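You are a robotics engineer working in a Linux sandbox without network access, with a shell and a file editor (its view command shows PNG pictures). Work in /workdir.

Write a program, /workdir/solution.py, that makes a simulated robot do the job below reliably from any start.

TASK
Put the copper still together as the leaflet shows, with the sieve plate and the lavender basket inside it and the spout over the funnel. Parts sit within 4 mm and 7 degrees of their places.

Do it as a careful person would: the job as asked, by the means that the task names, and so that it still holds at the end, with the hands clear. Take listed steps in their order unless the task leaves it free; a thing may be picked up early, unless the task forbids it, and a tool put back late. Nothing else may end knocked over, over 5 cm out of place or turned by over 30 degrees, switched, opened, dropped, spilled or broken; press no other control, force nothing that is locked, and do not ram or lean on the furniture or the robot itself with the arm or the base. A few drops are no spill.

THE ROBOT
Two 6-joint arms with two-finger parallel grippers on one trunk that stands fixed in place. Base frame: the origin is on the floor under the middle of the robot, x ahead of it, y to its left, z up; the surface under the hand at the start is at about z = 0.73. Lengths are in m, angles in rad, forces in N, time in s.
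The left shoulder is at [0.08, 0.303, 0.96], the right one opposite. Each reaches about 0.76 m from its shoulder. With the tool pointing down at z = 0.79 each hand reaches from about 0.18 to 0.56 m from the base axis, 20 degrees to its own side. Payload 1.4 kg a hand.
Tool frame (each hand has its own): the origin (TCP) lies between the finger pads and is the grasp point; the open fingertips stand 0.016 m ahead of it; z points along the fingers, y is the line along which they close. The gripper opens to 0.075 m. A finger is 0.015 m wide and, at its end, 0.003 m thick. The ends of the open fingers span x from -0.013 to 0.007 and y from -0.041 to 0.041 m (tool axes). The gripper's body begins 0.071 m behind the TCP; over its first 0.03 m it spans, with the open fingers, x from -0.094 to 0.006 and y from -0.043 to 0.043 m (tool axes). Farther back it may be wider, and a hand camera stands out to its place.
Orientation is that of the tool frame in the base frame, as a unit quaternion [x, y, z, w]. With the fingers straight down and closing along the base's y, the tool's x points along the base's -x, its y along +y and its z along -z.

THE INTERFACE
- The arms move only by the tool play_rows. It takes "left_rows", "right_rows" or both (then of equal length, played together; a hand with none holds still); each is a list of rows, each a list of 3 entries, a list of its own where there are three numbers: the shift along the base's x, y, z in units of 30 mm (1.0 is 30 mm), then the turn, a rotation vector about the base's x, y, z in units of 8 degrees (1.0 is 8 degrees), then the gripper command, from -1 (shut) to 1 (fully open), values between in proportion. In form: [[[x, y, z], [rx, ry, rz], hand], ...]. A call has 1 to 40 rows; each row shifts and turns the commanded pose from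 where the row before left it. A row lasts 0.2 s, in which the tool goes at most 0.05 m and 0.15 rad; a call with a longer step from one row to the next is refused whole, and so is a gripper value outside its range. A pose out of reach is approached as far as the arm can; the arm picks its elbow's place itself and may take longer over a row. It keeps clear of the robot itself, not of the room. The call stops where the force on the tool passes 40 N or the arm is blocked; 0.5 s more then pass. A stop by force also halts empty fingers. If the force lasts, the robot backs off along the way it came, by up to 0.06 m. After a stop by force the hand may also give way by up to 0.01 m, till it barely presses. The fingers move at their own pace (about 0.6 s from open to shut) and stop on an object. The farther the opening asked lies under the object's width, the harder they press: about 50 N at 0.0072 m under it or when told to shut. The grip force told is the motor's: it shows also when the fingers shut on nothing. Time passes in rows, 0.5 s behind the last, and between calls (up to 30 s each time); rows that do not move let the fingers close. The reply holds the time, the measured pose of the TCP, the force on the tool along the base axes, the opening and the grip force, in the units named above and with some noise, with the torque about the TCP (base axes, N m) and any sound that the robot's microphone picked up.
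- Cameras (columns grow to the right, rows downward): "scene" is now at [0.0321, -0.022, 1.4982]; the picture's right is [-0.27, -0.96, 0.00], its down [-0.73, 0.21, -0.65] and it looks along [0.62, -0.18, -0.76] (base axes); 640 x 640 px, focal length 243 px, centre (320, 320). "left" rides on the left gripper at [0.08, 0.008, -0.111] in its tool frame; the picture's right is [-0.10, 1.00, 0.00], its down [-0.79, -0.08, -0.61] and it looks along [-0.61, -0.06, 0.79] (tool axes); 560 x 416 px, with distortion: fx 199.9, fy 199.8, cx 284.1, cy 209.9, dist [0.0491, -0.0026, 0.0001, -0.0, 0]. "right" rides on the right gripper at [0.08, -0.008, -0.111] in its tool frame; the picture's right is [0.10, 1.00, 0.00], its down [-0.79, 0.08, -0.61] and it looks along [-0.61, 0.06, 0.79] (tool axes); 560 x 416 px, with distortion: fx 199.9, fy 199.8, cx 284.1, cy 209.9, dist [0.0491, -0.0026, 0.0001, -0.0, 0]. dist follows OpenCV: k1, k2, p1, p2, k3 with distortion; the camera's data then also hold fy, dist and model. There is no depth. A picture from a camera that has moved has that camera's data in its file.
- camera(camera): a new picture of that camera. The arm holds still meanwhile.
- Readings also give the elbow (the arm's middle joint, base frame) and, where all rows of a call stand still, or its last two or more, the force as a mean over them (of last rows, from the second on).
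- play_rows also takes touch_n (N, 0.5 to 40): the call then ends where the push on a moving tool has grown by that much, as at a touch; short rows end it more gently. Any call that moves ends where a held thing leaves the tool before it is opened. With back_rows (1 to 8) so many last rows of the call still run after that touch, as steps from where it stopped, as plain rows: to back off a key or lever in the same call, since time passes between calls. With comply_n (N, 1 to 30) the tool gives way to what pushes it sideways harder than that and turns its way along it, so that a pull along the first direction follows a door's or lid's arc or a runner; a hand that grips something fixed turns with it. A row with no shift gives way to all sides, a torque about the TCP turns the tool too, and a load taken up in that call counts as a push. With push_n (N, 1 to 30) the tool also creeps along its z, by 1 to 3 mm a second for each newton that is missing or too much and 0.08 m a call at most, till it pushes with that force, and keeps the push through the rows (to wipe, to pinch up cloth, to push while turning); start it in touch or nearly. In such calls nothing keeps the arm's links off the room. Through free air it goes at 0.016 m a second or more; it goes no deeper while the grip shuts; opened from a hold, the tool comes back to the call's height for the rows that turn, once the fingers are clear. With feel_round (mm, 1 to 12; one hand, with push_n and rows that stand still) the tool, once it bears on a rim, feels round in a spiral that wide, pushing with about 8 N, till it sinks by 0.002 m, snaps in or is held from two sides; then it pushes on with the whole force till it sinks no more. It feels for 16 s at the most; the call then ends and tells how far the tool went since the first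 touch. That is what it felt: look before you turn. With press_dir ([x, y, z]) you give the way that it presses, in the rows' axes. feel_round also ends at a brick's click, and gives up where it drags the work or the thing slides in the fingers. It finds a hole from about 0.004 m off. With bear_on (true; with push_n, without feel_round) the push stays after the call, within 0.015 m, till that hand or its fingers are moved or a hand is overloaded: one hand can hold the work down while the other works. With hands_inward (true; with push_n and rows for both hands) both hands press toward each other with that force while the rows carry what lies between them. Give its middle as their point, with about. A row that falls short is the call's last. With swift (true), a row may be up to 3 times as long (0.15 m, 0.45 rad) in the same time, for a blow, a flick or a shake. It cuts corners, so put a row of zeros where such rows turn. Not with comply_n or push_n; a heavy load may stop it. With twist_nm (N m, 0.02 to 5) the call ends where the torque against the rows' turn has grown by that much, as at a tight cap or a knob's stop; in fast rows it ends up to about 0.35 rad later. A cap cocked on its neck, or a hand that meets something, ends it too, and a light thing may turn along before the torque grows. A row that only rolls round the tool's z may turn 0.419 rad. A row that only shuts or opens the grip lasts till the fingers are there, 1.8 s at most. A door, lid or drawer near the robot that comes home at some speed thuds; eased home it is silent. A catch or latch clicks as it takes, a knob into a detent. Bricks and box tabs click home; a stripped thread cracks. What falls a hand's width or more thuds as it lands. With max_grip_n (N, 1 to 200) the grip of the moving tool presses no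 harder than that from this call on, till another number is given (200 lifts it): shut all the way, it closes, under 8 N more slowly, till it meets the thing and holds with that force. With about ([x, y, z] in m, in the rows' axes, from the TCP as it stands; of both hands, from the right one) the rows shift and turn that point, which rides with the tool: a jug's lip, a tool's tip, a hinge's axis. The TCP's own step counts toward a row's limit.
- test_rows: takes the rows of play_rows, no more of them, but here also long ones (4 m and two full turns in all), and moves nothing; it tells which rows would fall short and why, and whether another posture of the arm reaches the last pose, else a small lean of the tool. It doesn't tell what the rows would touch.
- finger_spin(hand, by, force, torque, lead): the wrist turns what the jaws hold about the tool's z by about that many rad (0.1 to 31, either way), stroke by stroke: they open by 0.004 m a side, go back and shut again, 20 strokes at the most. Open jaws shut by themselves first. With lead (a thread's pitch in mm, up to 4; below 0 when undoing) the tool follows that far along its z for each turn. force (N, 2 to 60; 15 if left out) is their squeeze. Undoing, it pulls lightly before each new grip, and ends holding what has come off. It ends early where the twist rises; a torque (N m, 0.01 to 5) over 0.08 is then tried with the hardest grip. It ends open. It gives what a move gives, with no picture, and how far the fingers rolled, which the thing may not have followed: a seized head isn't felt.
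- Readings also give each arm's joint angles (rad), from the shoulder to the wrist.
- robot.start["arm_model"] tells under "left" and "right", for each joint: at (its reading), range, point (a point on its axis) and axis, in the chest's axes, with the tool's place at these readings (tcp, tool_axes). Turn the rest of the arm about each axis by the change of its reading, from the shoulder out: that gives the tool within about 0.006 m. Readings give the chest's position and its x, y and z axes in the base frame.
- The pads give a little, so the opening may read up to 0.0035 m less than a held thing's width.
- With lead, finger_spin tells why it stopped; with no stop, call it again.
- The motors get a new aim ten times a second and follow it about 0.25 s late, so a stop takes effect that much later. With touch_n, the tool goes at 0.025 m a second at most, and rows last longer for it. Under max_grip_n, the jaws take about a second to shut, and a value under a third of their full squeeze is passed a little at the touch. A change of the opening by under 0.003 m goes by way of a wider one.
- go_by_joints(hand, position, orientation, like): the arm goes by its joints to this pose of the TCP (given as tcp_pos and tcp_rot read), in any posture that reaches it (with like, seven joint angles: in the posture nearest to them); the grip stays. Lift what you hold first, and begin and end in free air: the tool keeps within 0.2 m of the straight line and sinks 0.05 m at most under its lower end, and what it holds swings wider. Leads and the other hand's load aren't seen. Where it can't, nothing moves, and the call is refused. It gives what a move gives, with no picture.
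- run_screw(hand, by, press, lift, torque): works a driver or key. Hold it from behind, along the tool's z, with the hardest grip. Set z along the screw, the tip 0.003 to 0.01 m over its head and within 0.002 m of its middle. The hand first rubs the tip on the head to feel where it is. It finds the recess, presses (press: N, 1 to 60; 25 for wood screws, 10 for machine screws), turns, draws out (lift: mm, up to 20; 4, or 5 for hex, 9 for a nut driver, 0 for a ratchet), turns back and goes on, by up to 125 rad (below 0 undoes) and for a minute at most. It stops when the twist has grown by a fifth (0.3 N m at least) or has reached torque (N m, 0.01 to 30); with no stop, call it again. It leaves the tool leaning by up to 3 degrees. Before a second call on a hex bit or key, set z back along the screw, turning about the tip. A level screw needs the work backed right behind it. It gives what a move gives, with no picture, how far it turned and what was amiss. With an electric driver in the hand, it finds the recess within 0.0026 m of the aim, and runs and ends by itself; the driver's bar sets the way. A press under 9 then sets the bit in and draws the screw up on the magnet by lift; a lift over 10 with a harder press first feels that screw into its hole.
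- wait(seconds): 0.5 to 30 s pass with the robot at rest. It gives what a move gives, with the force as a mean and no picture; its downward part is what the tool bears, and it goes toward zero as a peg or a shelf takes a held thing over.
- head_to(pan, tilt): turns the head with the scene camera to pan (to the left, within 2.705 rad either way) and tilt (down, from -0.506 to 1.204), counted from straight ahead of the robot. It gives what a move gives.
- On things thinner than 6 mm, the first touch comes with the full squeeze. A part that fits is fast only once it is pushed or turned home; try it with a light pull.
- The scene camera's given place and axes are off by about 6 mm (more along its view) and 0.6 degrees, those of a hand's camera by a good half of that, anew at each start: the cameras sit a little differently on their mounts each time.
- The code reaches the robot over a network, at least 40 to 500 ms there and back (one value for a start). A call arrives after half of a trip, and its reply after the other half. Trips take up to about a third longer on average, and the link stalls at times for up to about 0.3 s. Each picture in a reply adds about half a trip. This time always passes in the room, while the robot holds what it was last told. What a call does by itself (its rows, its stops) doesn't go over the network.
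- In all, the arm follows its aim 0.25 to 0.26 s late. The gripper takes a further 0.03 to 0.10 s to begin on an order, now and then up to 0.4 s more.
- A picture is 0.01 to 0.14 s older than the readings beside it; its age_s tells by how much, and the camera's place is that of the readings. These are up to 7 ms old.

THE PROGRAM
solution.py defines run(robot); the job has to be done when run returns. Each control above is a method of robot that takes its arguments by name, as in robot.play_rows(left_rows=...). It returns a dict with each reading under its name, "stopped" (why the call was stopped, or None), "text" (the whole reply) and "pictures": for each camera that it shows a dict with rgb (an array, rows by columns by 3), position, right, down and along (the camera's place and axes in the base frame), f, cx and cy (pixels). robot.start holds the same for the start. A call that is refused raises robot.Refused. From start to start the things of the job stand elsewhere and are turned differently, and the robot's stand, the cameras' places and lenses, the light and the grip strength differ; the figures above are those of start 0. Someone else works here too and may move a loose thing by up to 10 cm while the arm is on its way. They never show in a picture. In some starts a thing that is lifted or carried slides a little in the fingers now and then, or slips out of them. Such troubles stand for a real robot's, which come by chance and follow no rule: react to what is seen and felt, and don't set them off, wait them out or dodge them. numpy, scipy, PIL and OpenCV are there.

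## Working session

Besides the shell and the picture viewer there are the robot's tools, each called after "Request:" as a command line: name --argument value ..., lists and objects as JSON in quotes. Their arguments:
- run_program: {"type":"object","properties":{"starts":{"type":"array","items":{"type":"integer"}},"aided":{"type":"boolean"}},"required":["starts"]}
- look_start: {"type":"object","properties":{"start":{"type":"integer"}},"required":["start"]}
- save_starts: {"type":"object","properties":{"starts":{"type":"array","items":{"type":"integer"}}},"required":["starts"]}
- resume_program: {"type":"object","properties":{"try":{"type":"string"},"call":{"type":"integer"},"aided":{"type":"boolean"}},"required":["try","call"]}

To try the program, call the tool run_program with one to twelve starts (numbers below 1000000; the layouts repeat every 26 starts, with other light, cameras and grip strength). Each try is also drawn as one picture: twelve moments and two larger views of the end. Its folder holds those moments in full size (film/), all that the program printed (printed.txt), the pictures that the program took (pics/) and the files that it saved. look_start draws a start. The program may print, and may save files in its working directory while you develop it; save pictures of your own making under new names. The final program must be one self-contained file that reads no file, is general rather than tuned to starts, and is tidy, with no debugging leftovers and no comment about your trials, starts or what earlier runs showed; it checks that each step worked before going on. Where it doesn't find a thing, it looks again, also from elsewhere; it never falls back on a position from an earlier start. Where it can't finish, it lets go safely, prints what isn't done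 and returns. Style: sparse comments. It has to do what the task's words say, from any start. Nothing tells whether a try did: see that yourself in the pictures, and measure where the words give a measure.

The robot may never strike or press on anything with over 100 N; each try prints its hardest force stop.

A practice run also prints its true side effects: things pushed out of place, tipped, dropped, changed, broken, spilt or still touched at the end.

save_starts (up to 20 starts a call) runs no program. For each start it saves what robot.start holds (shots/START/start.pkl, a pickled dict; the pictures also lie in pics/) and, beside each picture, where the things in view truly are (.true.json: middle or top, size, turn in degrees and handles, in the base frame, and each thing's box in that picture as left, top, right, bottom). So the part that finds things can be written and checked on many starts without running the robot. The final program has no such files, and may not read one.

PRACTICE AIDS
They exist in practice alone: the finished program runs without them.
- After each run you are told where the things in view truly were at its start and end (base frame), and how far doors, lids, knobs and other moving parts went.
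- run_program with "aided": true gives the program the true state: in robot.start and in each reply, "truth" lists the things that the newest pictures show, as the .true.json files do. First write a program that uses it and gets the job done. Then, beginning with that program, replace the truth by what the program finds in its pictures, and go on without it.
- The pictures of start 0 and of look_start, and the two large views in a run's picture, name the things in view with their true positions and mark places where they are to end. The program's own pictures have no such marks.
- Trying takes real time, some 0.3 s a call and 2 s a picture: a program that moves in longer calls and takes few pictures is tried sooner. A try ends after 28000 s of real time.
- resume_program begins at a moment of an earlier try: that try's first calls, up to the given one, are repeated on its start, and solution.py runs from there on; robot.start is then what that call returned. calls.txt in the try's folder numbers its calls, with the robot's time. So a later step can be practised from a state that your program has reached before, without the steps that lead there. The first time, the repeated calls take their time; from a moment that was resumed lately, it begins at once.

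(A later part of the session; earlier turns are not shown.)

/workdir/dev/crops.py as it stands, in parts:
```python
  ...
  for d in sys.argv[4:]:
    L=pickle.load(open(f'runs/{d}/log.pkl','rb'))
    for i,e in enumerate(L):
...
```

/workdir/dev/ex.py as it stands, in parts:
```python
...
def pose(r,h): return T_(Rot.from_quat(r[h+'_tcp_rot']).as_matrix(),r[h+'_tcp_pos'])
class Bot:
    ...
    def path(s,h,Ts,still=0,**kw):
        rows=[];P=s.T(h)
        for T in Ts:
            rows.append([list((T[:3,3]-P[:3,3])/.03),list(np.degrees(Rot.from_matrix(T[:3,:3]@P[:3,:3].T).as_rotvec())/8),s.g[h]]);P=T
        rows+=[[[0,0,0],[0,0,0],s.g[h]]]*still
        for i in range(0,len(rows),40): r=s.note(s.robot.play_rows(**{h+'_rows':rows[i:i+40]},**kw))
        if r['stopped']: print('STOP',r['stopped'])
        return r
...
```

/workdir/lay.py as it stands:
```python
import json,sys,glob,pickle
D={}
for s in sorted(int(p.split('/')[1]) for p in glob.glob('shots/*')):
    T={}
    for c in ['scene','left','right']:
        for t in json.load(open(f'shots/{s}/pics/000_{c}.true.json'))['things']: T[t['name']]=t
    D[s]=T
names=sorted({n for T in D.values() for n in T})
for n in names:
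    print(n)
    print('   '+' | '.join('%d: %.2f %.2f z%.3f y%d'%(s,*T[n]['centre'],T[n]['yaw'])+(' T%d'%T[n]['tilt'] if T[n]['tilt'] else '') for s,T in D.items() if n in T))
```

View /workdir/pics/a.png

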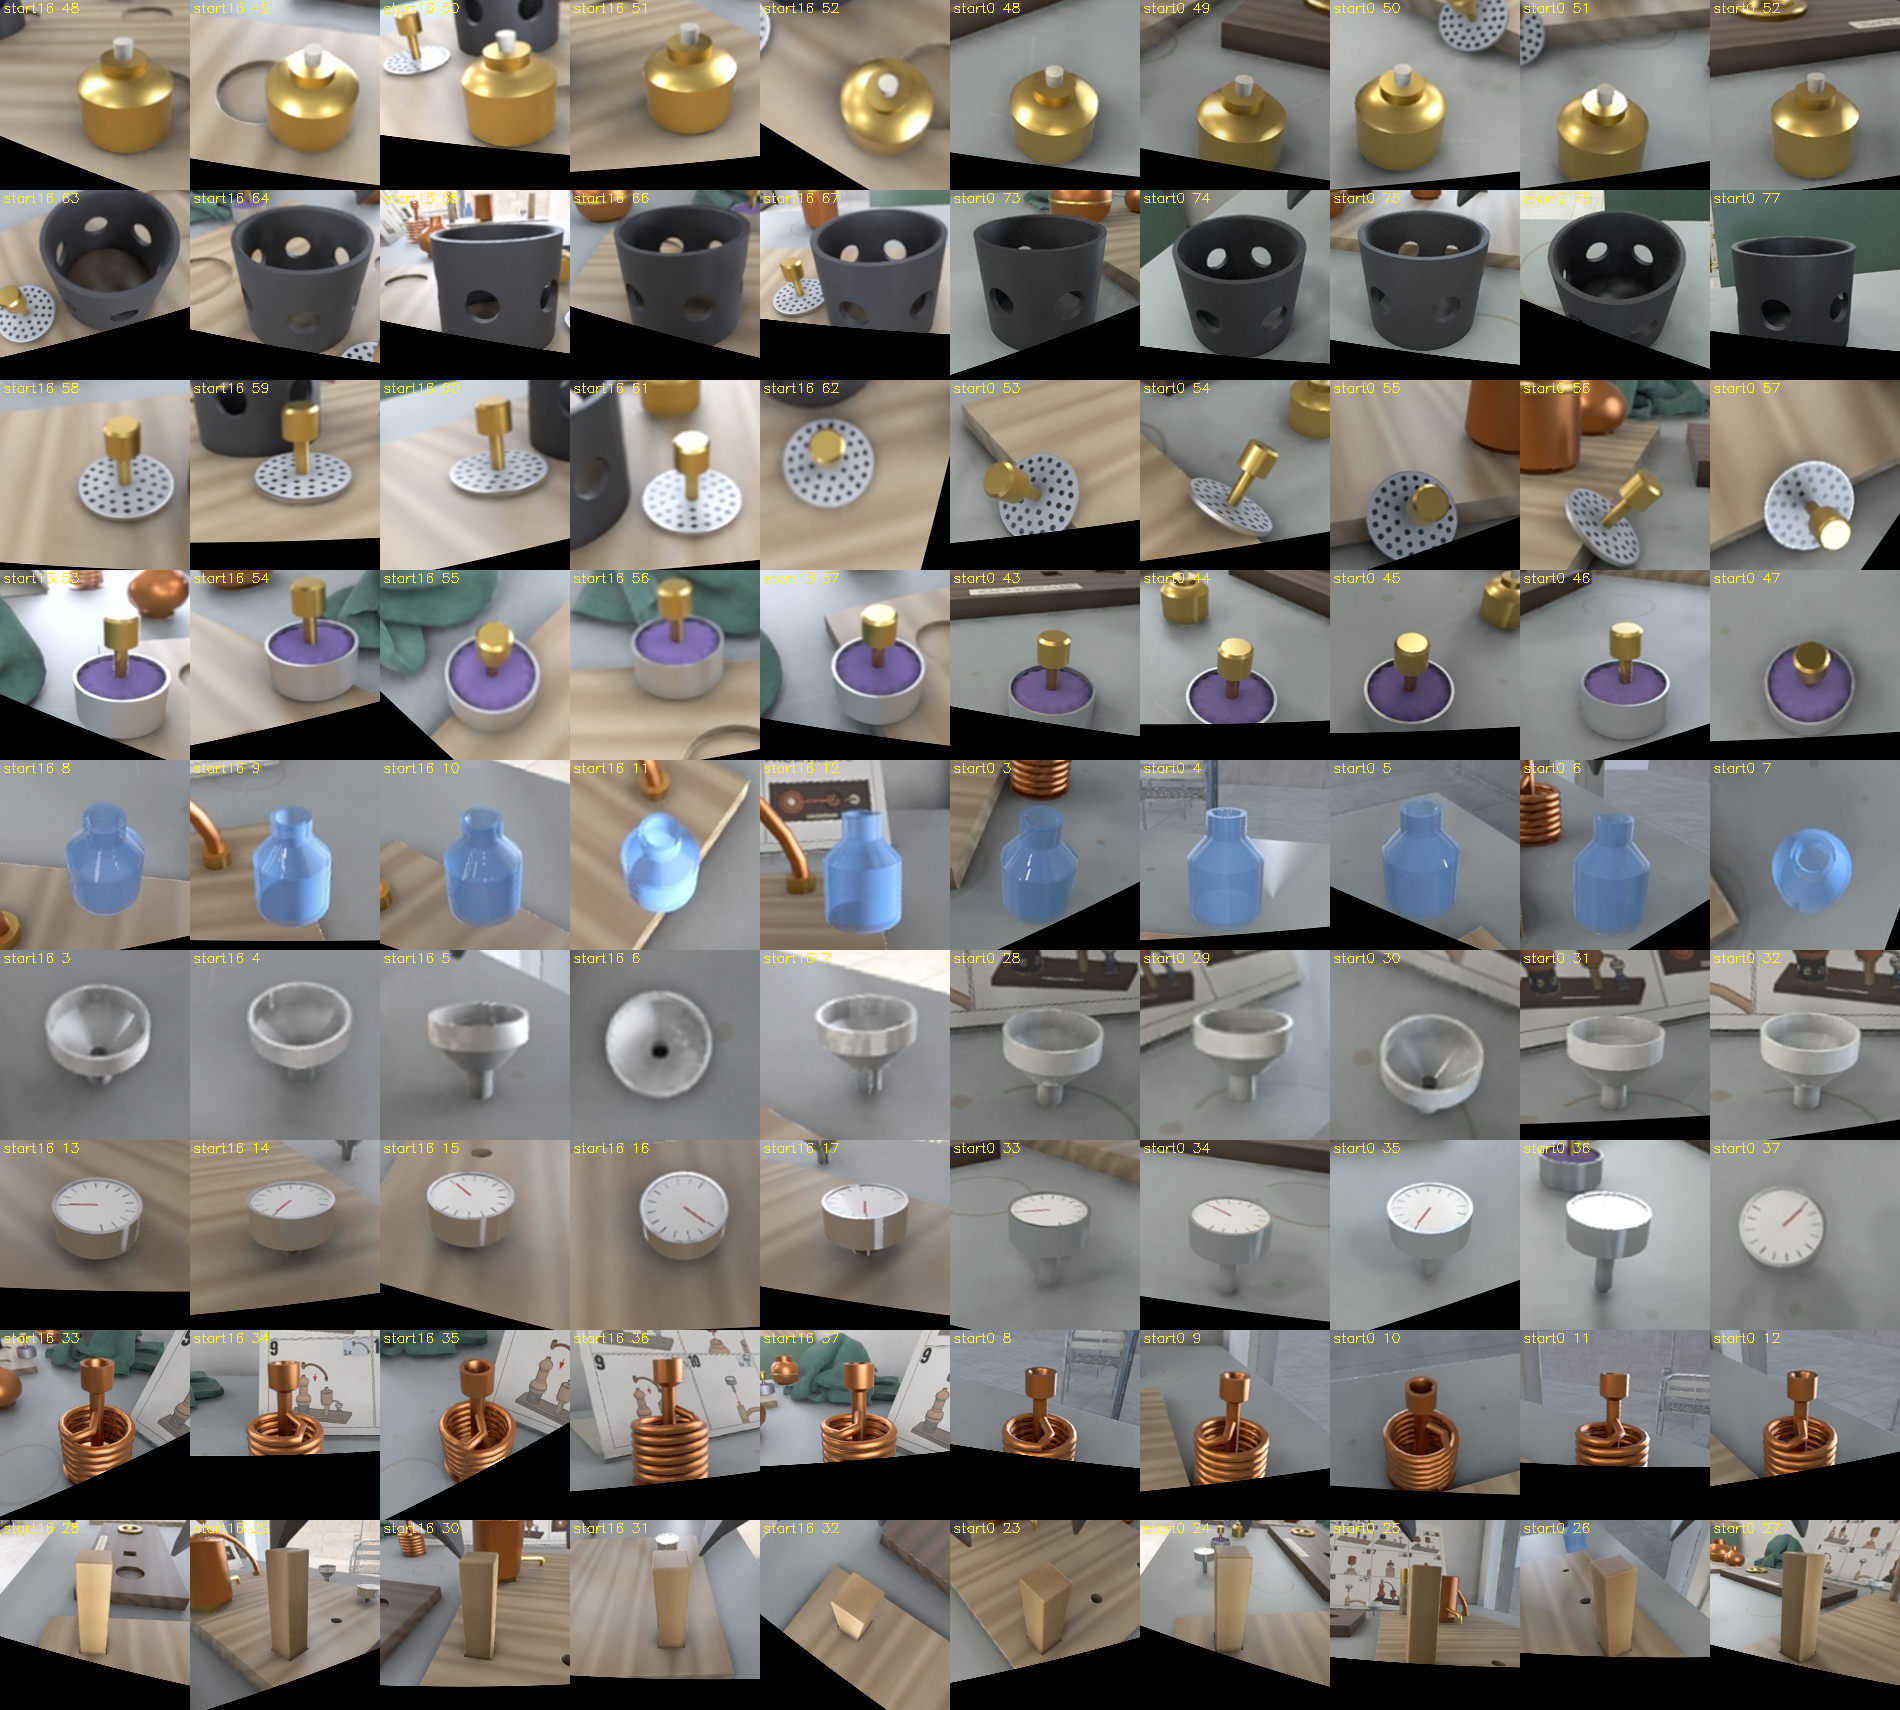

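View /workdir/pics/b.png

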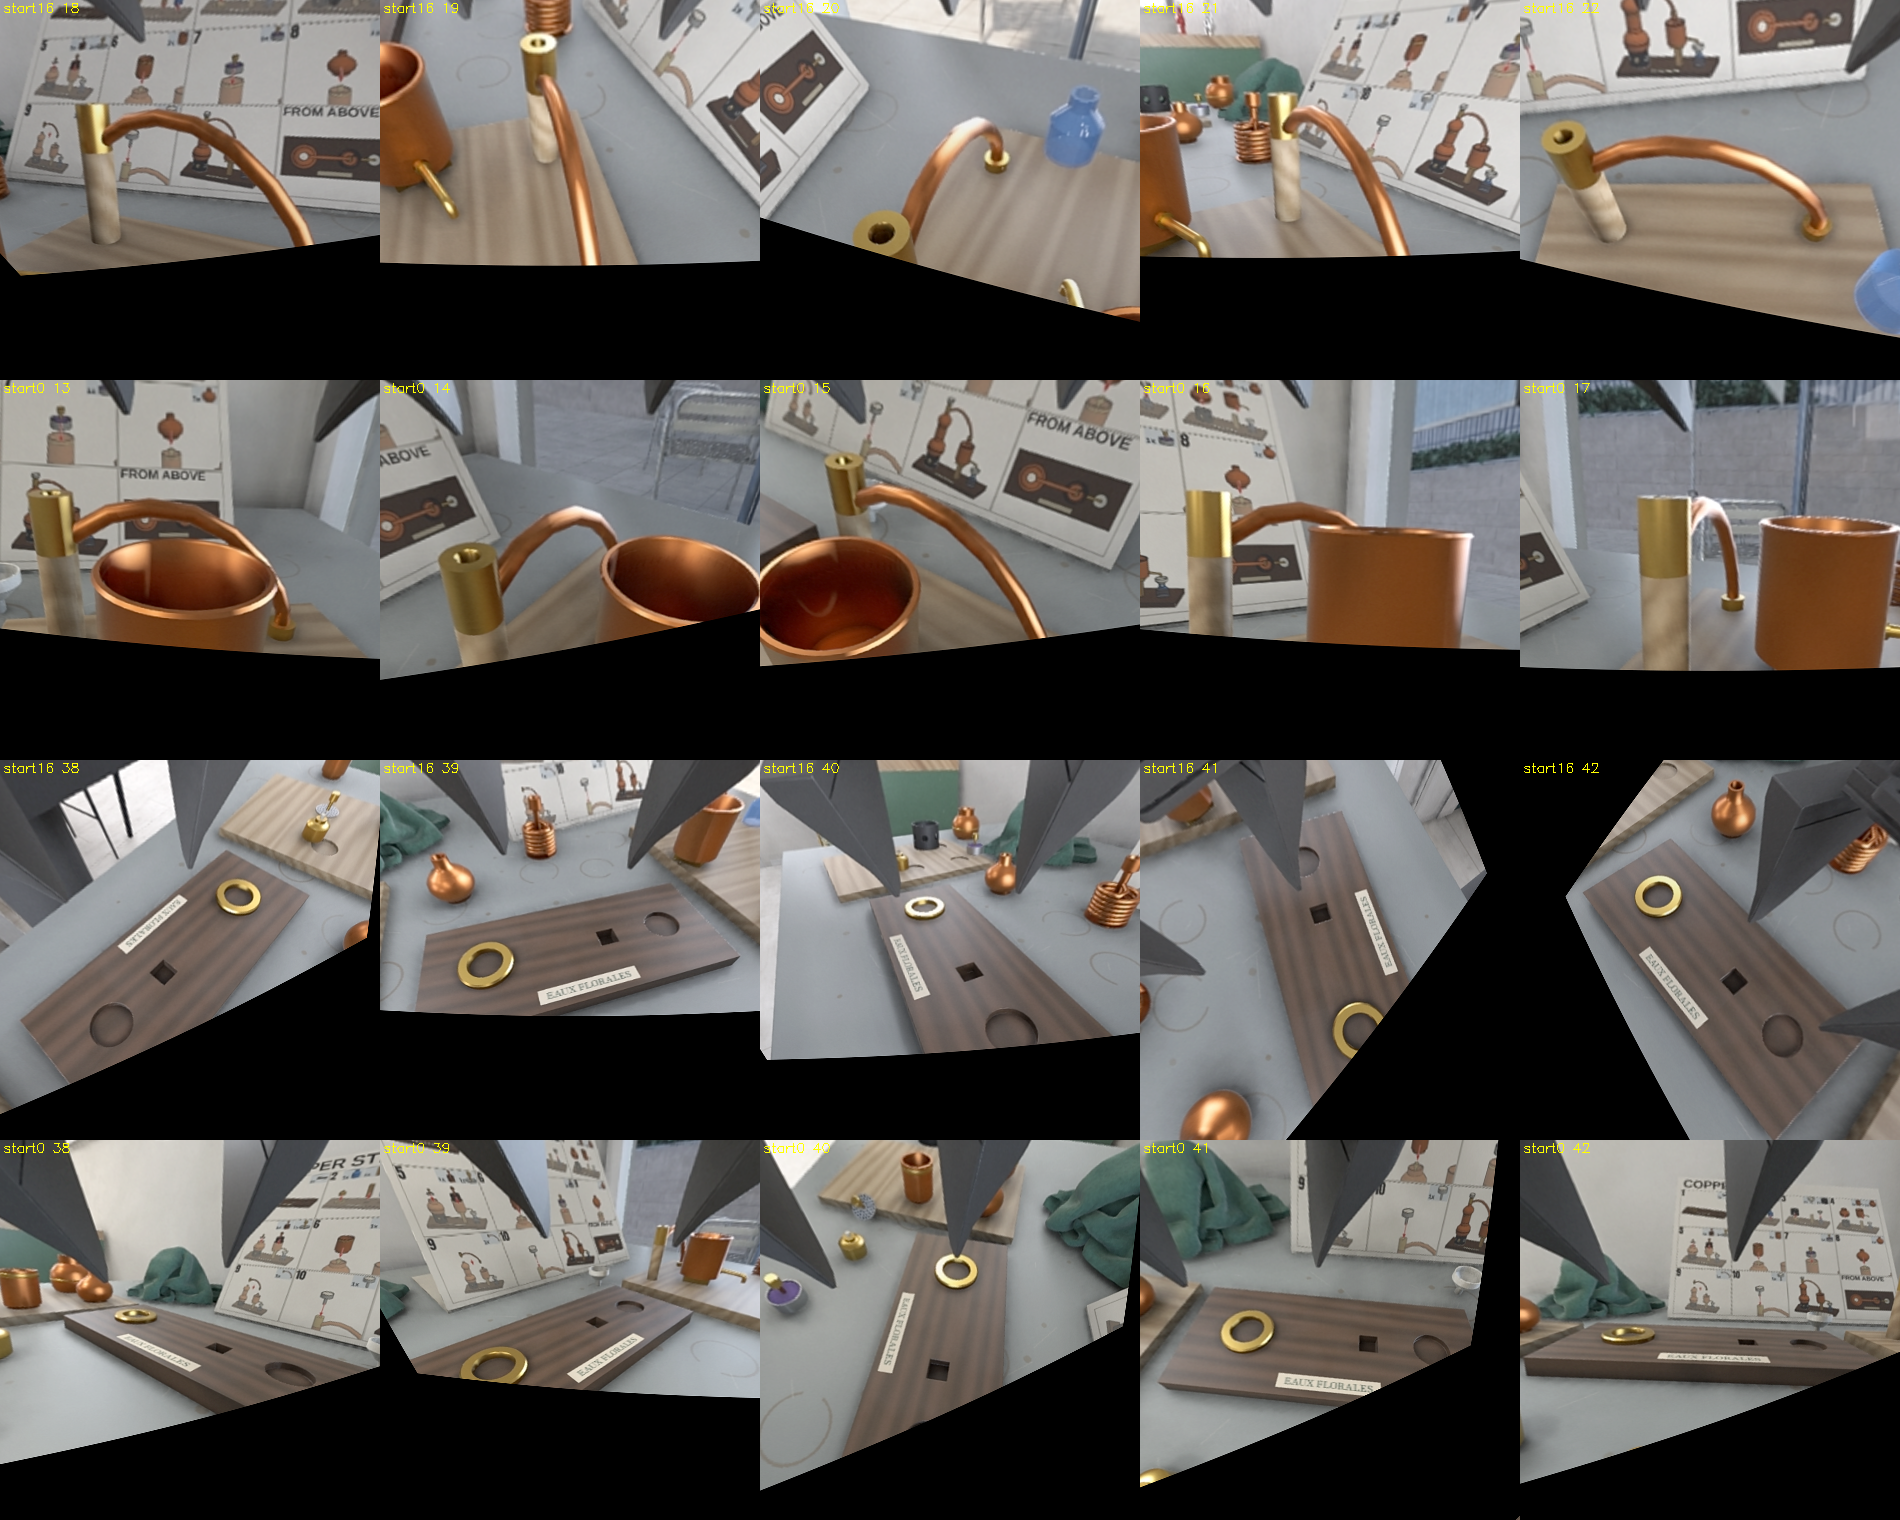

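```bash
mkdir -p /workdir/src; cd /workdir/src; cat > a_geom.py <<'E'
"""Assembles the copper still: model-based vision, self-calibration, regrasp planning and guarded insertion."""
import itertools

import cv2
import numpy as np
from scipy.spatial import ConvexHull, cKDTree

cv2.setNumThreads(1)
MM, DEG = 1e-3, np.pi / 180
X, Y, Z = np.eye(3)
TABLE = 0.73
norm = np.linalg.norm


# ---------------------------------------------------------------- geometry

def rot(vector):
    return cv2.Rodrigues(np.asarray(vector, float))[0]


def rotvec(R):
    axis = np.array([R[2, 1] - R[1, 2], R[0, 2] - R[2, 0], R[1, 0] - R[0, 1]]) / 2
    sine, cosine = norm(axis), (R[0, 0] + R[1, 1] + R[2, 2] - 1) / 2
    if sine < 1e-6:
        return axis if cosine > 0 else cv2.Rodrigues(np.ascontiguousarray(R[:3, :3]))[0].ravel()
    return axis * np.arctan2(sine, cosine) / sine


def turns(axis, angles):
    """Rotation matrices about the x, y or z axis (0, 1, 2) for an array of angles."""
    c, s = np.cos(angles), np.sin(angles)
    i, j = (axis + 1) % 3, (axis + 2) % 3
    R = np.zeros(np.shape(angles) + (3, 3))
    R[..., axis, axis], R[..., i, i], R[..., j, j], R[..., i, j], R[..., j, i] = 1, c, c, -s, s
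    return R


def frame(p=(0, 0, 0), R=np.eye(3)):
    T = np.zeros(np.broadcast_shapes(np.shape(p)[:-1], np.shape(R)[:-2]) + (4, 4))
    T[..., :3, :3], T[..., :3, 3], T[..., 3, 3] = R, p, 1
    return T


def flat(x, y, z, yaw=0.0):
    return frame((x, y, z), turns(2, yaw))


def inv(T):
    R = np.swapaxes(T[..., :3, :3], -1, -2)
    return frame(-(R @ T[..., :3, 3:])[..., 0], R)


def apply(T, points):
    return points @ np.swapaxes(T[..., :3, :3], -1, -2) + (T[..., None, :3, 3] if T.ndim > 2 else T[:3, 3])


def shifted(T, by):
    return frame(T[..., :3, 3] + by, T[..., :3, :3])


def nudged(T, twist):
    return frame(T[:3, 3] + twist[:3], rot(twist[3:]) @ T[:3, :3])


def difference(A, B):
    return np.r_[A[:3, 3] - B[:3, 3], rotvec(A[:3, :3] @ B[:3, :3].T)]


def unit(v):
    return v / (norm(v, axis=-1, keepdims=True) + 1e-12)


def cross(a, b):
    return a[..., [1, 2, 0]] * b[..., [2, 0, 1]] - a[..., [2, 0, 1]] * b[..., [1, 2, 0]]


def dot(a, b):
    return np.einsum('...i,...i->...', a, b)


def skew(v):
    return np.array([[0, -v[2], v[1]], [v[2], 0, -v[0]], [-v[1], v[0], 0]])


def lever(p):
    """Turns a twist about the point p into a twist about the origin."""
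    A = np.eye(6)
    A[:3, 3:] = skew(p)
    return A


def aligning(a, b):
    """The smallest rotation that takes the direction a to b."""
    axis = cross(a, b)
    if norm(axis) < 1e-9:
        return np.eye(3) if a @ b > 0 else rot(np.pi * unit(cross(a, a[[1, 2, 0]] + 0.1 * X)))
    return rot(unit(axis) * np.arctan2(norm(axis), a @ b))


def tilt_of(T):
    return np.arccos(np.clip(T[..., 2, 2], -1, 1))


def yaw_of(T):
    return np.arctan2(T[..., 1, 0] - T[..., 0, 1], T[..., 0, 0] + T[..., 1, 1])


def wrap(angle, period=2 * np.pi):
    return (angle + period / 2) % period - period / 2


def spread(lengths, step):
    """Evenly spaced samples on several curves: the curve of each sample and its fraction along it."""
    counts = np.ceil(np.asarray(lengths) / step).astype(int)
    which = np.repeat(np.arange(len(counts)), counts)
    return which, (np.arange(len(which)) - (np.cumsum(counts) - counts)[which] + 0.5) / counts[which]


def segment_distance(points, a, b):
    """Distances from points (..., n, 3) to segments (..., m, 3), as (..., n, m)."""
    d, p = (b - a)[..., None, :, :], points[..., None, :] - a[..., None, :, :]
    t = np.clip(dot(p, d) / (dot(d, d) + 1e-12), 0, 1)
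    return norm(p - t[..., None] * d, axis=-1)


ANY, COPPER, BRASS, BLUE, PURPLE, BLACK, WHITE, STEEL, PINE, WALNUT, GREY = range(11)


def edge_rows(point, tangent, side, lift, near, far, tag):
    """Edge samples: place, direction, the side facing away from colour `near`, a way off the surface, colours."""
    rows = np.empty((len(point), 15))
    rows[:, :3], rows[:, 3:6], rows[:, 6:9], rows[:, 9:12] = point, tangent, side, lift
    rows[:, 12], rows[:, 13], rows[:, 14] = near, far, tag
    return rows


class Lathe:
    """A solid of revolution. Profile in mm, from the bottom outwards and up; a third entry changes the colour."""

    def __init__(self, profile, at=(0, 0, 0), vague=()):
        self.at, self.vague = np.array(at) * MM, list(vague)
        self.rz = np.array([p[:2] for p in profile], float) * MM
        self.colour = np.array(list(itertools.accumulate(profile[:-1], lambda c, p: p[2] if p[2:] else c, initial=0))[1:])
        self.length = norm(np.diff(self.rz, axis=0), axis=1)
        self.along = np.diff(self.rz, axis=0) / self.length[:, None]
        self.normal = self.along[:, ::-1] * (1, -1)
        self.offset = dot(self.normal, self.rz[:-1])

    @staticmethod
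    def swept(rz, phi):
        return np.stack([rz[:, 0] * np.cos(phi), rz[:, 0] * np.sin(phi), rz[:, 1]], 1)

    def edges(self, eye, step):
        eye = eye - self.at
        rho, phi0 = np.hypot(*eye[:2]) + 1e-9, np.arctan2(eye[1], eye[0])
        cosine = (self.offset - self.normal[:, 1] * eye[2]) / (self.normal[:, 0] * rho + 1e-12)
        k, t = spread(self.length * (abs(cosine) < 1) * (self.length > 0.4 * step), step)
        phi = phi0 + np.r_[np.arccos(cosine[k]), -np.arccos(cosine[k])]
        k, t = np.tile(k, 2), np.tile(t, 2)
        out = self.swept(self.normal[k], phi)
        flanks = edge_rows(self.swept(self.rz[k] + self.along[k] * (t * self.length[k])[:, None], phi) + self.at,
                           self.swept(self.along[k], phi), out, out, self.colour[k], ANY, k + t)
        radii = self.rz[1:-1, 0].copy()
        radii[[v - 1 for v in self.vague]] = 0
        k, t = spread(2 * np.pi * radii, step)
        phi = phi0 + 2 * np.pi * t
        point = self.swept(self.rz[k + 1], phi)
        n0, n1 = self.swept(self.normal[k], phi), self.swept(self.normal[k + 1], phi)
        front0, front1 = dot(n0, eye - point) > 0, dot(n1, eye - point) > 0
        c0, c1 = self.colour[k], self.colour[k + 1]
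        both = front0 & front1
        keep = (both & ((dot(n0, n1) < 0.6) | (c0 != c1))) | (
            (front0 != front1) & (dot(self.normal[k], self.along[k + 1]) < 0))
        side = np.where(both[:, None], self.swept(self.along[k] + self.along[k + 1], phi), n0 + n1)
        rims = edge_rows(point + self.at, np.stack([-np.sin(phi), np.cos(phi), 0 * phi], 1), side, unit(n0 + n1),
                         np.where(front0, c0, c1), np.where(both, c1, ANY), k + 1)
        return np.vstack([flanks, rims[keep]])

    def hides(self, eye, points):
        o, d = eye - self.at, points - eye
        nr, nz = self.normal.T
        c, dz = self.offset - nz * o[2], nz * d[:, 2:]
        dd, od, oo = dot(d[:, :2], d[:, :2])[:, None], (d[:, :2] @ o[:2])[:, None], o[:2] @ o[:2]
        a, b = nr ** 2 * dd - dz ** 2 + 1e-18, nr ** 2 * od + dz * c
        disc = c * c * dd + 2 * c * dz * od + dz * dz * oo - nr ** 2 * (oo * dd - od * od)
        root = abs(nr) * np.sqrt(np.maximum(disc, 0))
        t = np.array([-b - root, -b + root]) / a
        r = np.sqrt(np.maximum(oo + t * (2 * od + t * dd), 0)) - self.rz[:-1, 0]
        z = o[2] + t * d[:, 2:] - self.rz[:-1, 1]
        s = r * self.along[:, 0] + z * self.along[:, 1]
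        return ((t > 0) & (t < 1) & (s >= 0) & (s <= self.length) & (abs(r * nr + z * nz) < 1e-6)).any((0, 2))

    def cloud(self, step):
        k, t = spread(self.length, step)
        rz = np.vstack([self.rz[k] + self.along[k] * (t * self.length[k])[:, None], self.rz[1:-1]])
        k, t = spread(2 * np.pi * rz[:, 0], step)
        return self.swept(rz[k], 2 * np.pi * t) + self.at


class Hull:
    """A convex solid from its corners in mm."""

    def __init__(self, corners, colour, crease=0.6):
        self.corners, self.colour, self.crease = np.array(corners, float) * MM, colour, crease
        hull = ConvexHull(self.corners)
        self.triangles, planes = hull.simplices, hull.equations
        self.planes = planes[np.unique(planes.round(6), axis=0, return_index=True)[1]]
        pairs = [(f, g) for f, near in enumerate(hull.neighbors) for g in near
                 if f < g and planes[f, :3] @ planes[g, :3] < 0.99999]
        self.ends = np.array([np.intersect1d(*hull.simplices[[f, g]]) for f, g in pairs])
        self.faces = planes[np.array(pairs), :3]

    def edges(self, eye, step):
        a, b = self.corners[self.ends.T]
        front = dot(self.faces, (eye - a)[:, None]) > 0
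        both = front.all(1)
        keep = np.where(both, dot(self.faces[:, 0], self.faces[:, 1]) < self.crease, front.any(1))
        k, t = spread(norm(b - a, axis=1) * keep, step)
        out = unit(self.faces.sum(1))[k]
        side = np.where(both[k, None], (self.faces[:, 1] - self.faces[:, 0])[k], out)
        return edge_rows(a[k] + (b - a)[k] * t[:, None], unit(b - a)[k], side, out, self.colour,
                         np.where(both[k], self.colour, ANY), k + t)

    def hides(self, eye, points):
        rate = (points - eye) @ self.planes[:, :3].T
        t = -(self.planes[:, :3] @ eye + self.planes[:, 3]) / (rate + 1e-15)
        return np.where(rate < 0, t, 0).max(1, initial=0) < np.where(rate >= 0, t, 1).min(1, initial=1)

    def distance(self, points):
        return (points @ self.planes[:, :3].T + self.planes[:, 3]).max(-1)

    def cloud(self, step):
        points = []
        for a, b, c in self.corners[self.triangles]:
            a, b, c = max([(a, b, c), (b, c, a), (c, a, b)], key=lambda t: -norm(t[1] - t[2]))
            for s in np.linspace(0, 1, int(max(norm(b - a), norm(c - a)) / step) + 2):
                points.append(np.linspace(a + s * (b - a), a + s * (c - a), int(s * norm(b - c) / step) + 2))
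        return np.vstack(points)


def box(x, y, z, colour):
    return Hull(list(itertools.product(x, y, z)), colour)


class Tube:
    """A round tube along a path in mm."""

    def __init__(self, path, radius, colour):
        self.path, self.radius, self.colour = np.array(path, float) * MM, radius * MM, colour

    def samples(self, step):
        d = np.diff(self.path, axis=0)
        k, t = spread(norm(d, axis=1), step)
        return self.path[k] + d[k] * t[:, None], unit(d)[k], k + t

    def edges(self, eye, step):
        centre, tangent, tag = self.samples(step)
        out = unit(cross(tangent, eye - centre))
        return np.vstack([edge_rows(centre + s * self.radius * out, tangent, s * out, s * out, self.colour, ANY, tag)
                          for s in (1, -1)])

    def hides(self, eye, points):
        centres = self.samples(0.7 * self.radius)[0]
        return segment_distance(centres, np.broadcast_to(eye, points.shape), points).min(0) < self.radius

    def cloud(self, step):
        centre, tangent, _ = self.samples(step)
        u = unit(cross(tangent, Y + 0.01 * X))
        v = cross(tangent, u)
        return np.vstack([centre + self.radius * (np.cos(a) * u + np.sin(a) * v) for a in np.arange(8) * np.pi / 4])


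class Mark:
    """A closed outline on a level face, anticlockwise in mm: the rim of a hole or a label."""

    def __init__(self, outline, z, inside, outside):
        self.path = np.array([(*p, z) for p in list(outline) + [outline[0]]], float) * MM
        self.inside, self.outside = inside, outside

    def edges(self, eye, step):
        d = np.diff(self.path, axis=0)
        run = np.r_[0, np.cumsum(norm(d, axis=1))]
        place = np.interp(spread(run[-1:], step)[1] * run[-1], run, np.arange(len(run)))
        k = place.astype(int)
        return edge_rows(self.path[k] + d[k] * (place - k)[:, None], unit(d)[k], cross(unit(d)[k], Z), Z,
                         self.inside, self.outside, place)

    def hides(self, eye, points):
        return np.zeros(len(points), bool)

    def cloud(self, step):
        return self.path


def circle(x, y, r):
    return [(x + r * np.cos(a), y + r * np.sin(a)) for a in np.arange(48) * np.pi / 24]


def rectangle(x, y, a, b):
    return [(x - a, y - b), (x + a, y - b), (x + a, y + b), (x - a, y + b)]


def thinned(points, step):
    return points[np.unique(np.floor(points / step).astype(int), axis=0, return_index=True)[1]]


class Shape:
    def __init__(self, *pieces, step=3 * MM):
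        self.pieces = pieces
        self.cloud = thinned(np.vstack([p.cloud(step) for p in pieces]), 0.8 * step)
        self.centre = (self.cloud.min(0) + self.cloud.max(0)) / 2
        self.radius = norm(self.cloud - self.centre, axis=1).max() + step / 2
        self.corners = self.cloud[ConvexHull(self.cloud).vertices]

    def hides(self, eye, points):
        hidden = np.zeros(len(points), bool)
        near = np.flatnonzero(segment_distance(self.centre[None], np.broadcast_to(eye, points.shape), points)[0]
                              < self.radius)
        if len(near):
            hidden[near] = np.any([p.hides(eye, points[near]) for p in self.pieces], 0)
        return hidden

    def edges(self, eye, step):
        parts = [p.edges(eye, step) for p in self.pieces]
        rows = np.vstack(parts)
        rows[:, 14] += 100 * np.repeat(np.arange(len(parts)), [len(p) for p in parts])
        return rows[~self.hides(eye, rows[:, :3] + 0.25 * MM * rows[:, 9:12])]
E
cd /workdir; python3 - <<'E'
import pickle,numpy as np,json
s=pickle.load(open('shots/0/start.pkl','rb'))
print(s.keys()); print({k:(v if k!='rgb' else v.shape) for k,v in s['pictures']['left'].items()}); print({k:(v if k!='rgb' else v.shape) for k,v in s['pictures']['scene'].items()})
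print(json.load(open('shots/0/pics/000_scene.true.json'))['things'][-4:])
E
python3 lay.py | grep -A1 -E "^still base|^boiler board|^cooler board|^leaflet|^green"
```

```text
dict_keys(['stopped', 'text', 't', 'left_tcp_pos', 'left_tcp_rot', 'left_contact_force', 'left_moment', 'left_grip_width', 'left_grip_force', 'left_joint angles', 'left_elbow', 'right_tcp_pos', 'right_tcp_rot', 'right_contact_force', 'right_moment', 'right_grip_width', 'right_grip_force', 'right_joint angles', 'right_elbow', 'chest position', 'chest axes', 'head pan, tilt', 'pictures', 'arm_model'])
{'position': array([0.2357, 0.3548, 1.0566]), 'right': array([0.0951, 0.9954, 0.0096]), 'down': array([ 0.7907, -0.0814,  0.6067]), 'along': array([ 0.6048, -0.0502, -0.7949]), 'f': 199.9, 'cx': 284.1, 'cy': 209.9, 'fy': 199.8, 'dist': array([ 0.0491, -0.0026,  0.0001, -0.    ,  0.    ]), 'model': 'radial', 'age_s': 0.029, 'rgb': (416, 560, 3)}
{'position': array([ 0.0321, -0.022 ,  1.4982]), 'right': array([-0.2711, -0.9625,  0.    ]), 'down': array([-0.7328,  0.2064, -0.6484]), 'along': array([ 0.6241, -0.1758, -0.7613]), 'f': 242.6, 'cx': 320.0, 'cy': 320.0, 'age_s': 0.035, 'rgb': (640, 640, 3)}
[{'name': 'cooling coil', 'centre': [0.465, -0.638, 0.769], 'size': [0.05, 0.05, 0.078], 'yaw': 104.0, 'tilt': 0, 'foot_top_z': [0.73, 0.808]}, {'name': 'swan neck', 'centre': [0.591, -0.499, 0.782], 'size': [0.137, 0.018, 0.091], 'yaw': -87.0, 'tilt': 0, 'foot_top_z': [0.737, 0.828]}, {'name': 'thermometer', 'centre': [0.348, -0.301, 0.745], 'size': [0.026, 0.026, 0.031], 'yaw': -158.0, 'tilt': 0, 'foot_top_z': [0.73, 0.761], 'box': [374, 369, 382, 378]}, {'name': 'boiler board', 'centre': [0.479, 0.056, 0.736], 'size': [0.2, 0.29, 0.012], 'yaw': -95.0, 'tilt': 0, 'foot_top_z': [0.73, 0.742], 'box': [234, 332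, 300, 418]}]
boiler board
   0: 0.48 0.06 z0.736 y-95 | 1: 0.50 -0.04 z0.736 y-90 | 2: 0.40 0.12 z0.736 y-95 | 5: 0.47 0.05 z0.736 y-91 | 6: 0.39 0.16 z0.736 y-90 | 10: 0.43 0.01 z0.736 y-90 | 11: 0.34 0.31 z0.736 y-90 | 13: 0.43 0.31 z0.736 y-90 | 14: 0.31 0.31 z0.736 y-89 | 15: 0.39 0.26 z0.736 y-90 | 19: 0.45 0.10 z0.736 y-87 | 21: 0.43 0.31 z0.736 y-90 | 22: 0.43 0.31 z0.736 y-90 | 24: 0.39 0.31 z0.736 y-90 | 27: 0.50 -0.04 z0.736 y-90 | 28: 0.40 0.12 z0.736 y-95
cooler board
   3: 0.43 -0.26 z0.766 y-90 | 4: 0.48 -0.41 z0.766 y-92 | 5: 0.48 -0.51 z0.766 y-90 | 7: 0.48 -0.44 z0.766 y-89 | 8: 0.48 -0.61 z0.766 y-90 | 9: 0.39 -0.31 z0.766 y-90 | 12: 0.43 -0.56 z0.766 y-90 | 14: 0.35 -0.26 z0.766 y-90 | 16: 0.43 -0.31 z0.766 y-90 | 17: 0.48 -0.31 z0.766 y-90 | 18: 0.48 -0.51 z0.766 y-90 | 20: 0.48 -0.51 z0.766 y-91 | 23: 0.33 -0.42 z0.766 y-91 | 24: 0.38 -0.27 z0.766 y-83 | 25: 0.43 -0.36 z0.766 y-90 | 26: 0.48 -0.51 z0.766 y-87 | 28: 0.43 -0.46 z0.766 y-90 | 29: 0.43 -0.26 z0.766 y-90
--
still base
   0: 0.55 -0.22 z0.741 y-89 | 1: 0.50 -0.31 z0.741 y-91 | 2: 0.46 -0.16 z0.741 y-89 | 3: 0.46 -0.07 z0.741 y-5 | 4: 0.47 -0.09 z0.741 y-26 | 5: 0.52 -0.23 z0.741 y-90 | 6: 0.41 -0.12 z0.741 y-90 | 7: 0.53 -0.16 z0.741 y-84 | 8: 0.54 -0.33 z0.741 y76 | 9: 0.39 -0.04 z0.741 y-27 | 10: 0.47 -0.28 z0.741 y-90 | 11: 0.42 0.02 z0.741 y76 | 12: 0.52 -0.29 z0.741 y-94 | 13: 0.45 -0.02 z0.741 y162 | 14: 0.31 0.03 z0.741 y56 | 15: 0.40 -0.03 z0.741 y-92 | 16: 0.38 -0.03 z0.741 y-95 | 17: 0.48 -0.04 z0.741 y1 | 18: 0.48 -0.20 z0.741 y-87 | 19: 0.46 -0.18 z0.741 y-93 | 20: 0.47 -0.22 z0.741 y-80 | 21: 0.49 0.04 z0.741 y-88 | 22: 0.46 0.01 z0.741 y-87 | 23: 0.31 -0.13 z0.741 y3 | 24: 0.42 0.02 z0.741 y-93 | 25: 0.42 -0.07 z0.741 y-55 | 26: 0.55 -0.22 z0.741 y-90 | 27: 0.50 -0.31 z0.741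 y-91 | 28: 0.46 -0.16 z0.741 y-89 | 29: 0.46 -0.07 z0.741 y-5
```

```bash
cd /workdir/src; cat > b_arm.py <<'E'


# ---------------------------------------------------------------- the arms

HANDS = {'left': 1, 'right': -1}
DOWN = np.diag([-1.0, 1.0, -1.0])
UPPER_ARM, FOREARM, WRIST, TOOL = 0.264, np.array([0.245, 0, 0.06]), 0.074, np.array([0.044, 0, 0.1663])
LOWEST = np.array([-2.5, -1.53, 0.035, -1.535, -1.535, -2.059])
HIGHEST = np.array([2.5, 2.05, 3.05, 1.535, 1.535, 2.059])
OPEN = 0.075


def other(hand):
    return 'left' if hand == 'right' else 'right'


def root(hand):
    return np.array([0.06, 0.3 * HANDS[hand], 0.96])


def chain(hand, q):
    """For joint angles (..., 6): a point on each joint's axis, the axes and the tool's pose."""
    swing = turns(2, q[..., 0])
    shoulder = root(hand) + 0.02 * swing[..., 0]
    elbow = shoulder + UPPER_ARM * (swing @ turns(1, q[..., 1]))[..., 2]
    pitch = elbow + swing @ turns(1, q[..., 1] + q[..., 2] - np.pi / 2) @ FOREARM
    link = swing @ turns(1, q[..., 1:4].sum(-1) - np.pi)
    wrist = pitch - WRIST * link[..., 2]
    flange = link @ turns(0, q[..., 4])
    R = flange @ turns(2, q[..., 5]) @ DOWN
    points = np.stack([root(hand) + 0 * wrist, shoulder, elbow, pitch, wrist, wrist], -2)
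    axes = np.stack([swing[..., 2], swing[..., 1], swing[..., 1], swing[..., 1], link[..., 0], flange[..., 2]], -2)
    return points, axes, frame(wrist + R @ TOOL, R)


def forward(hand, q):
    return chain(hand, q)[2]


def inverse(hand, T):
    """Joint angles for tool poses (..., 4, 4) and how far they are from the nearest limit (below 0: out of reach)."""
    wrist = T[..., :3, 3] - T[..., :3, :3] @ TOOL - root(hand)
    swing = np.arctan2(wrist[..., 1], wrist[..., 0])
    M = turns(2, -swing) @ T[..., :3, :3] @ DOWN
    pitch = np.arctan2(M[..., 0, 2], M[..., 2, 2])
    r = np.hypot(wrist[..., 0], wrist[..., 1]) - 0.02 + WRIST * np.sin(pitch)
    z = wrist[..., 2] + WRIST * np.cos(pitch)
    fore = norm(FOREARM)
    cosine = (r * r + z * z - UPPER_ARM ** 2 - fore ** 2) / (2 * UPPER_ARM * fore)
    bend = np.arccos(np.clip(cosine, -1, 1))
    shoulder = np.arctan2(r, z) - np.arctan2(fore * np.sin(bend), UPPER_ARM + fore * np.cos(bend))
    elbow = bend + np.arctan2(FOREARM[2], FOREARM[0])
    q = np.stack([swing, shoulder, elbow, pitch + np.pi - shoulder - elbow,
                  -np.arcsin(np.clip(M[..., 1, 2], -1, 1)), np.arctan2(M[..., 1, 0], M[..., 1, 1])], -1)
    return q, np.minimum(np.minimum(q - LOWEST, HIGHEST - q).min(-1), (bend - 0.25) / 2)


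def sag(q):
    """How gravity's torque on the four loaded joints varies with posture."""
    fore, pitch = q[1] + q[2] - np.pi / 2, q[1:4].sum() - np.pi
    wrist = -0.13 * np.sin(pitch) * np.cos(q[4])
    elbow = wrist + 1.6 * (0.245 * np.cos(fore) + 0.06 * np.sin(fore))
    return np.diag([0, elbow + 0.8 * np.sin(q[1]), elbow, wrist, 0.13 * np.sin(q[4]) * np.cos(pitch), 0])[:, 1:5]


def pointing(azimuth, lean):
    """The tool leaning away from straight down towards an azimuth, its fingers closing level."""
    return turns(2, azimuth) @ turns(1, -np.asarray(lean)) @ DOWN


def camera_mount(side):
    axes = np.array([[-0.0973 * side, 0.9953, 0], [-0.7877, -0.0769 * side, -0.6113], [-0.6084, -0.0597 * side, 0.7914]])
    u, _, v = np.linalg.svd(axes.T)
    return frame((0.080, 0.008 * side, -0.1113), u @ v)


MOUNT = {hand: camera_mount(side) for hand, side in HANDS.items()}
E
cd /workdir/dev; cat > shapes0.py <<'E'
from core import *
def arc():
    return [(-52,0,72),(-40,0,80),(-25,0,84),(-8,0,84),(10,0,78),(27,0,68),(42,0,53),(53,0,36),(59.5,0,22),(59.5,0,14)]
SPEC={
'burner':[('L',[(0,0,BRASS),(13,0),(15,2),(15,18),(12,22),(7,24.5),(7,27.5),(2.7,27.5,WHITE),(2.7,32),(0,32)],{})],
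'stove':[('L',[(26,0,BLACK),(29,0),(29,48),(26,48),(26,0.01)],{})],
'boiler':[('L',[(0,0,COPPER),(19,0),(20,2),(27,7),(33,15),(36,25),(36.3,28,BRASS),(37,29.5),(36.3,31,COPPER),(35,39),(30,49),(21,56),(21,70),(18,70),(18,58),(0,58)],{})],
'sieve':[('L',[(0,0,STEEL),(17,0),(17,2),(2.5,2,BRASS),(2.5,17),(6,17),(6,26),(5,27),(0,27)],{})],
'column':[('L',[(14,0,COPPER),(17.5,0),(17.5,6),(21,6),(21,43,BRASS),(21.5,45),(21.5,47),(21,49,COPPER),(21,52),(18,52),(18,20),(14,20),(14,0.01)],{})],
'basket':[('L',[(0,0,STEEL),(16,0),(17,1),(17,15),(15.5,15),(15.5,13,PURPLE),(2.5,14,BRASS),(2.5,28),(6,28),(6,37),(5,38),(0,38)],{})],
'helmet':[('L',[(0,0,COPPER),(17.5,0),(17.5,6),(21,6),(26,12),(28,20),(26,28),(20,35),(13,41),(9,46),(9,56),(5.5,56),(5.5,46),(0,46)],{})],
'pillar':[('B',[(-9,9),(-9,9),(0,78)],PINE)],
'flask':[('L',[(0,0,BLUE),(15,0),(17,2),(17,26),(8,38),(8,48),(5.5,48),(5.5,40),(0,40)],{})],
'funnel':[('L',[(2.5,0,WHITE),(4,0),(4,10),(17,22),(17,30),(15,30),(15,23),(2.5,11),(2.5,.01)],{})],
'thermometer':[('L',[(0,0,STEEL),(2.7,0),(2.7,20),(13,20),(13,31),(12,31,WHITE),(0,31)],{})],
'bucket':[('L',[(0,10,COPPER),(26,10),(28,12),(28,68),(28.5,69),(28,70),(25.5,70),(25.5,13),(0,13)],{}),('B',[(-15,15),(-15,15),(0,10)],BRASS),('T',[(28,0,18),(58,0,17),(62.5,0,13),(62.5,0,8)],3,BRASS)],
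'coil':[('L',[(0,0,COPPER),(24,0),(25,1),(25,3),(23.5,4),(23.5,42),(19,42),(19,3),(4,3),(4,65),(8,65),(8,78),(5,78),(5,68),(0,68)],{'vague':[4,5,6,7]})],
'swan':[('L',[(0,56,COPPER),(4,56),(4,65,BRASS),(9,65),(9,91),(3.5,91),(3.5,80),(0,80)],{'at':(-59.5,0,0)}),('L',[(0,0,COPPER),(4,0),(4,9,BRASS),(7,9),(7,14),(0,14)],{'at':(59.5,0,0)}),('T',arc(),4,COPPER)],
'base':[('B',[(-145,145),(-60,60),(0,18)],WALNUT),('L',[(15.5,18,BRASS),(25.5,18),(25.5,21),(24.5,22),(17,22),(15.5,21),(15.5,18.01)],{'at':(-82,0,0)}),('C',(105,0,18),18,WALNUT,WALNUT),('R',(40,0,10,10),18,WALNUT,WALNUT),('R',(0,-46,46,7),18,WHITE,WALNUT)],
'boiler board':[('B',[(-100,100),(-145,145),(0,12)],PINE)],
'cooler board':[('B',[(-100,100),(-145,145),(0,16)],PINE),('L',[(0,16,PINE),(9,16),(9,72),(0,72)],{'at':(-65,108,0)})],
}
NAMES={'still base':'base','spirit burner':'burner','stove ring':'stove','copper boiler':'boiler','sieve plate':'sieve','copper column':'column','lavender basket':'basket','onion helmet':'helmet','square pillar':'pillar','blue receiving flask':'flask','porcelain funnel':'funnel','cooling bucket':'bucket','cooling coil':'coil','swan neck':'swan','thermometer':'thermometer','boiler board':'boiler board','cooler board':'cooler board'}
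def piece(s):
    k=s[0]
    if k=='L': return Lathe(s[1],**s[2])
    if k=='B': return box(*s[1],s[2])
    if k=='T': return Tube(*s[1:])
    if k=='C': return Mark(circle(*s[1]),*s[2:])
    if k=='R': return Mark(rectangle(*s[1]),*s[2:])
    if k=='H': return Hull(*s[1:])
def build(n,spec=None): return Shape(*[piece(s) for s in (spec or SPEC)[n]],step=.012 if 'board' in n or n=='base' else .003)
def truth_pose(t):
    n=NAMES[t['name']];c=np.array([0,0,t['size'][2]/2])
    if n=='bucket': c[0]=.047-.0285
    R=turns(2,t['yaw']*DEG)@turns(1,t['tilt']*DEG)
    return frame(np.array(t['centre'])-R@c,R)
E
cat > core.py <<'E'
for _f in ['a_geom','b_arm']: exec(compile(open(f'/workdir/src/{_f}.py').read(),_f+'.py','exec'))
np.set_printoptions(precision=4,suppress=True,linewidth=170)
E
cd /workdir; python3 - <<'E'
import sys,pickle;sys.path.insert(0,'dev')
from shapes0 import *
import time
S={n:build(n) for n in SPEC}
for n,s in S.items():
    t=time.time();e=s.edges(np.array([.15,0.02,.12]),.002);print(n,len(s.cloud),len(e),round((time.time()-t)*1e3,1))
for d in ['007_start0','007_start16','009_start0']:
  L=pickle.load(open(f'runs/{d}/log.pkl','rb'))
  for h in HANDS:
    M=[]
    for e in L:
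        if e['cam']==h:
            p=e['pic'];C=frame(p['position'],np.array([p['right'],p['down'],p['along']]).T);M.append(difference(inv(e['T'][h])@C,MOUNT[h]))
            q,m=inverse(h,e['T'][h]);assert abs(q-e['q'][h]).max()<.03,(q,e['q'][h])
    print(d,h,np.mean(M,0)*1e3,np.std(M,0)*1e3)
E
```

```text
burner 481 113 1.4
stove 2002 264 4.0
boiler 2674 376 5.2
sieve 256 124 1.0
column 1695 293 1.8
basket 623 204 4.1
helmet 1375 185 1.2
pillar 824 171 0.5
flask 723 134 0.8
funnel 539 160 0.8
thermometer 274 125 3.6
bucket 3455 377 6.2
coil 2160 226 1.6
swan 821 261 9.7
base 714 795 2.7
boiler board 1162 647 0.7
cooler board 1193 727 4.8
007_start0 left [-0.1427  0.2474  0.0439  0.569  -0.121  -0.3016] [0.2605 0.2927 0.388  1.3972 1.3341 1.501 ]
007_start0 right [ 0.5142 -0.3685 -0.3048  0.2577  0.0147 -0.6058] [0.7382 1.1107 0.6339 1.608  1.5414 1.6564]
007_start16 left [-0.3018 -0.051   0.0939 -0.6574 -1.0804  0.5185] [0.3066 0.5684 0.345  1.0247 1.2661 0.8715]
007_start16 right [ 0.6364 -0.1158 -0.6407 -0.5625 -0.8554  0.0566] [0.6925 1.3845 0.5522 1.2377 1.2751 0.9047]
009_start0 left [-0.1506  0.4649  0.088   2.3861 -0.555  -0.5966] [0.0383 0.018  0.0377 0.0404 0.0833 0.1639]
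009_start0 right [ 0.349   0.2548 -1.1943  0.337  -0.4368  0.5517] [0.2079 0.1901 0.1568 2.1834 1.0568 0.7002]
```

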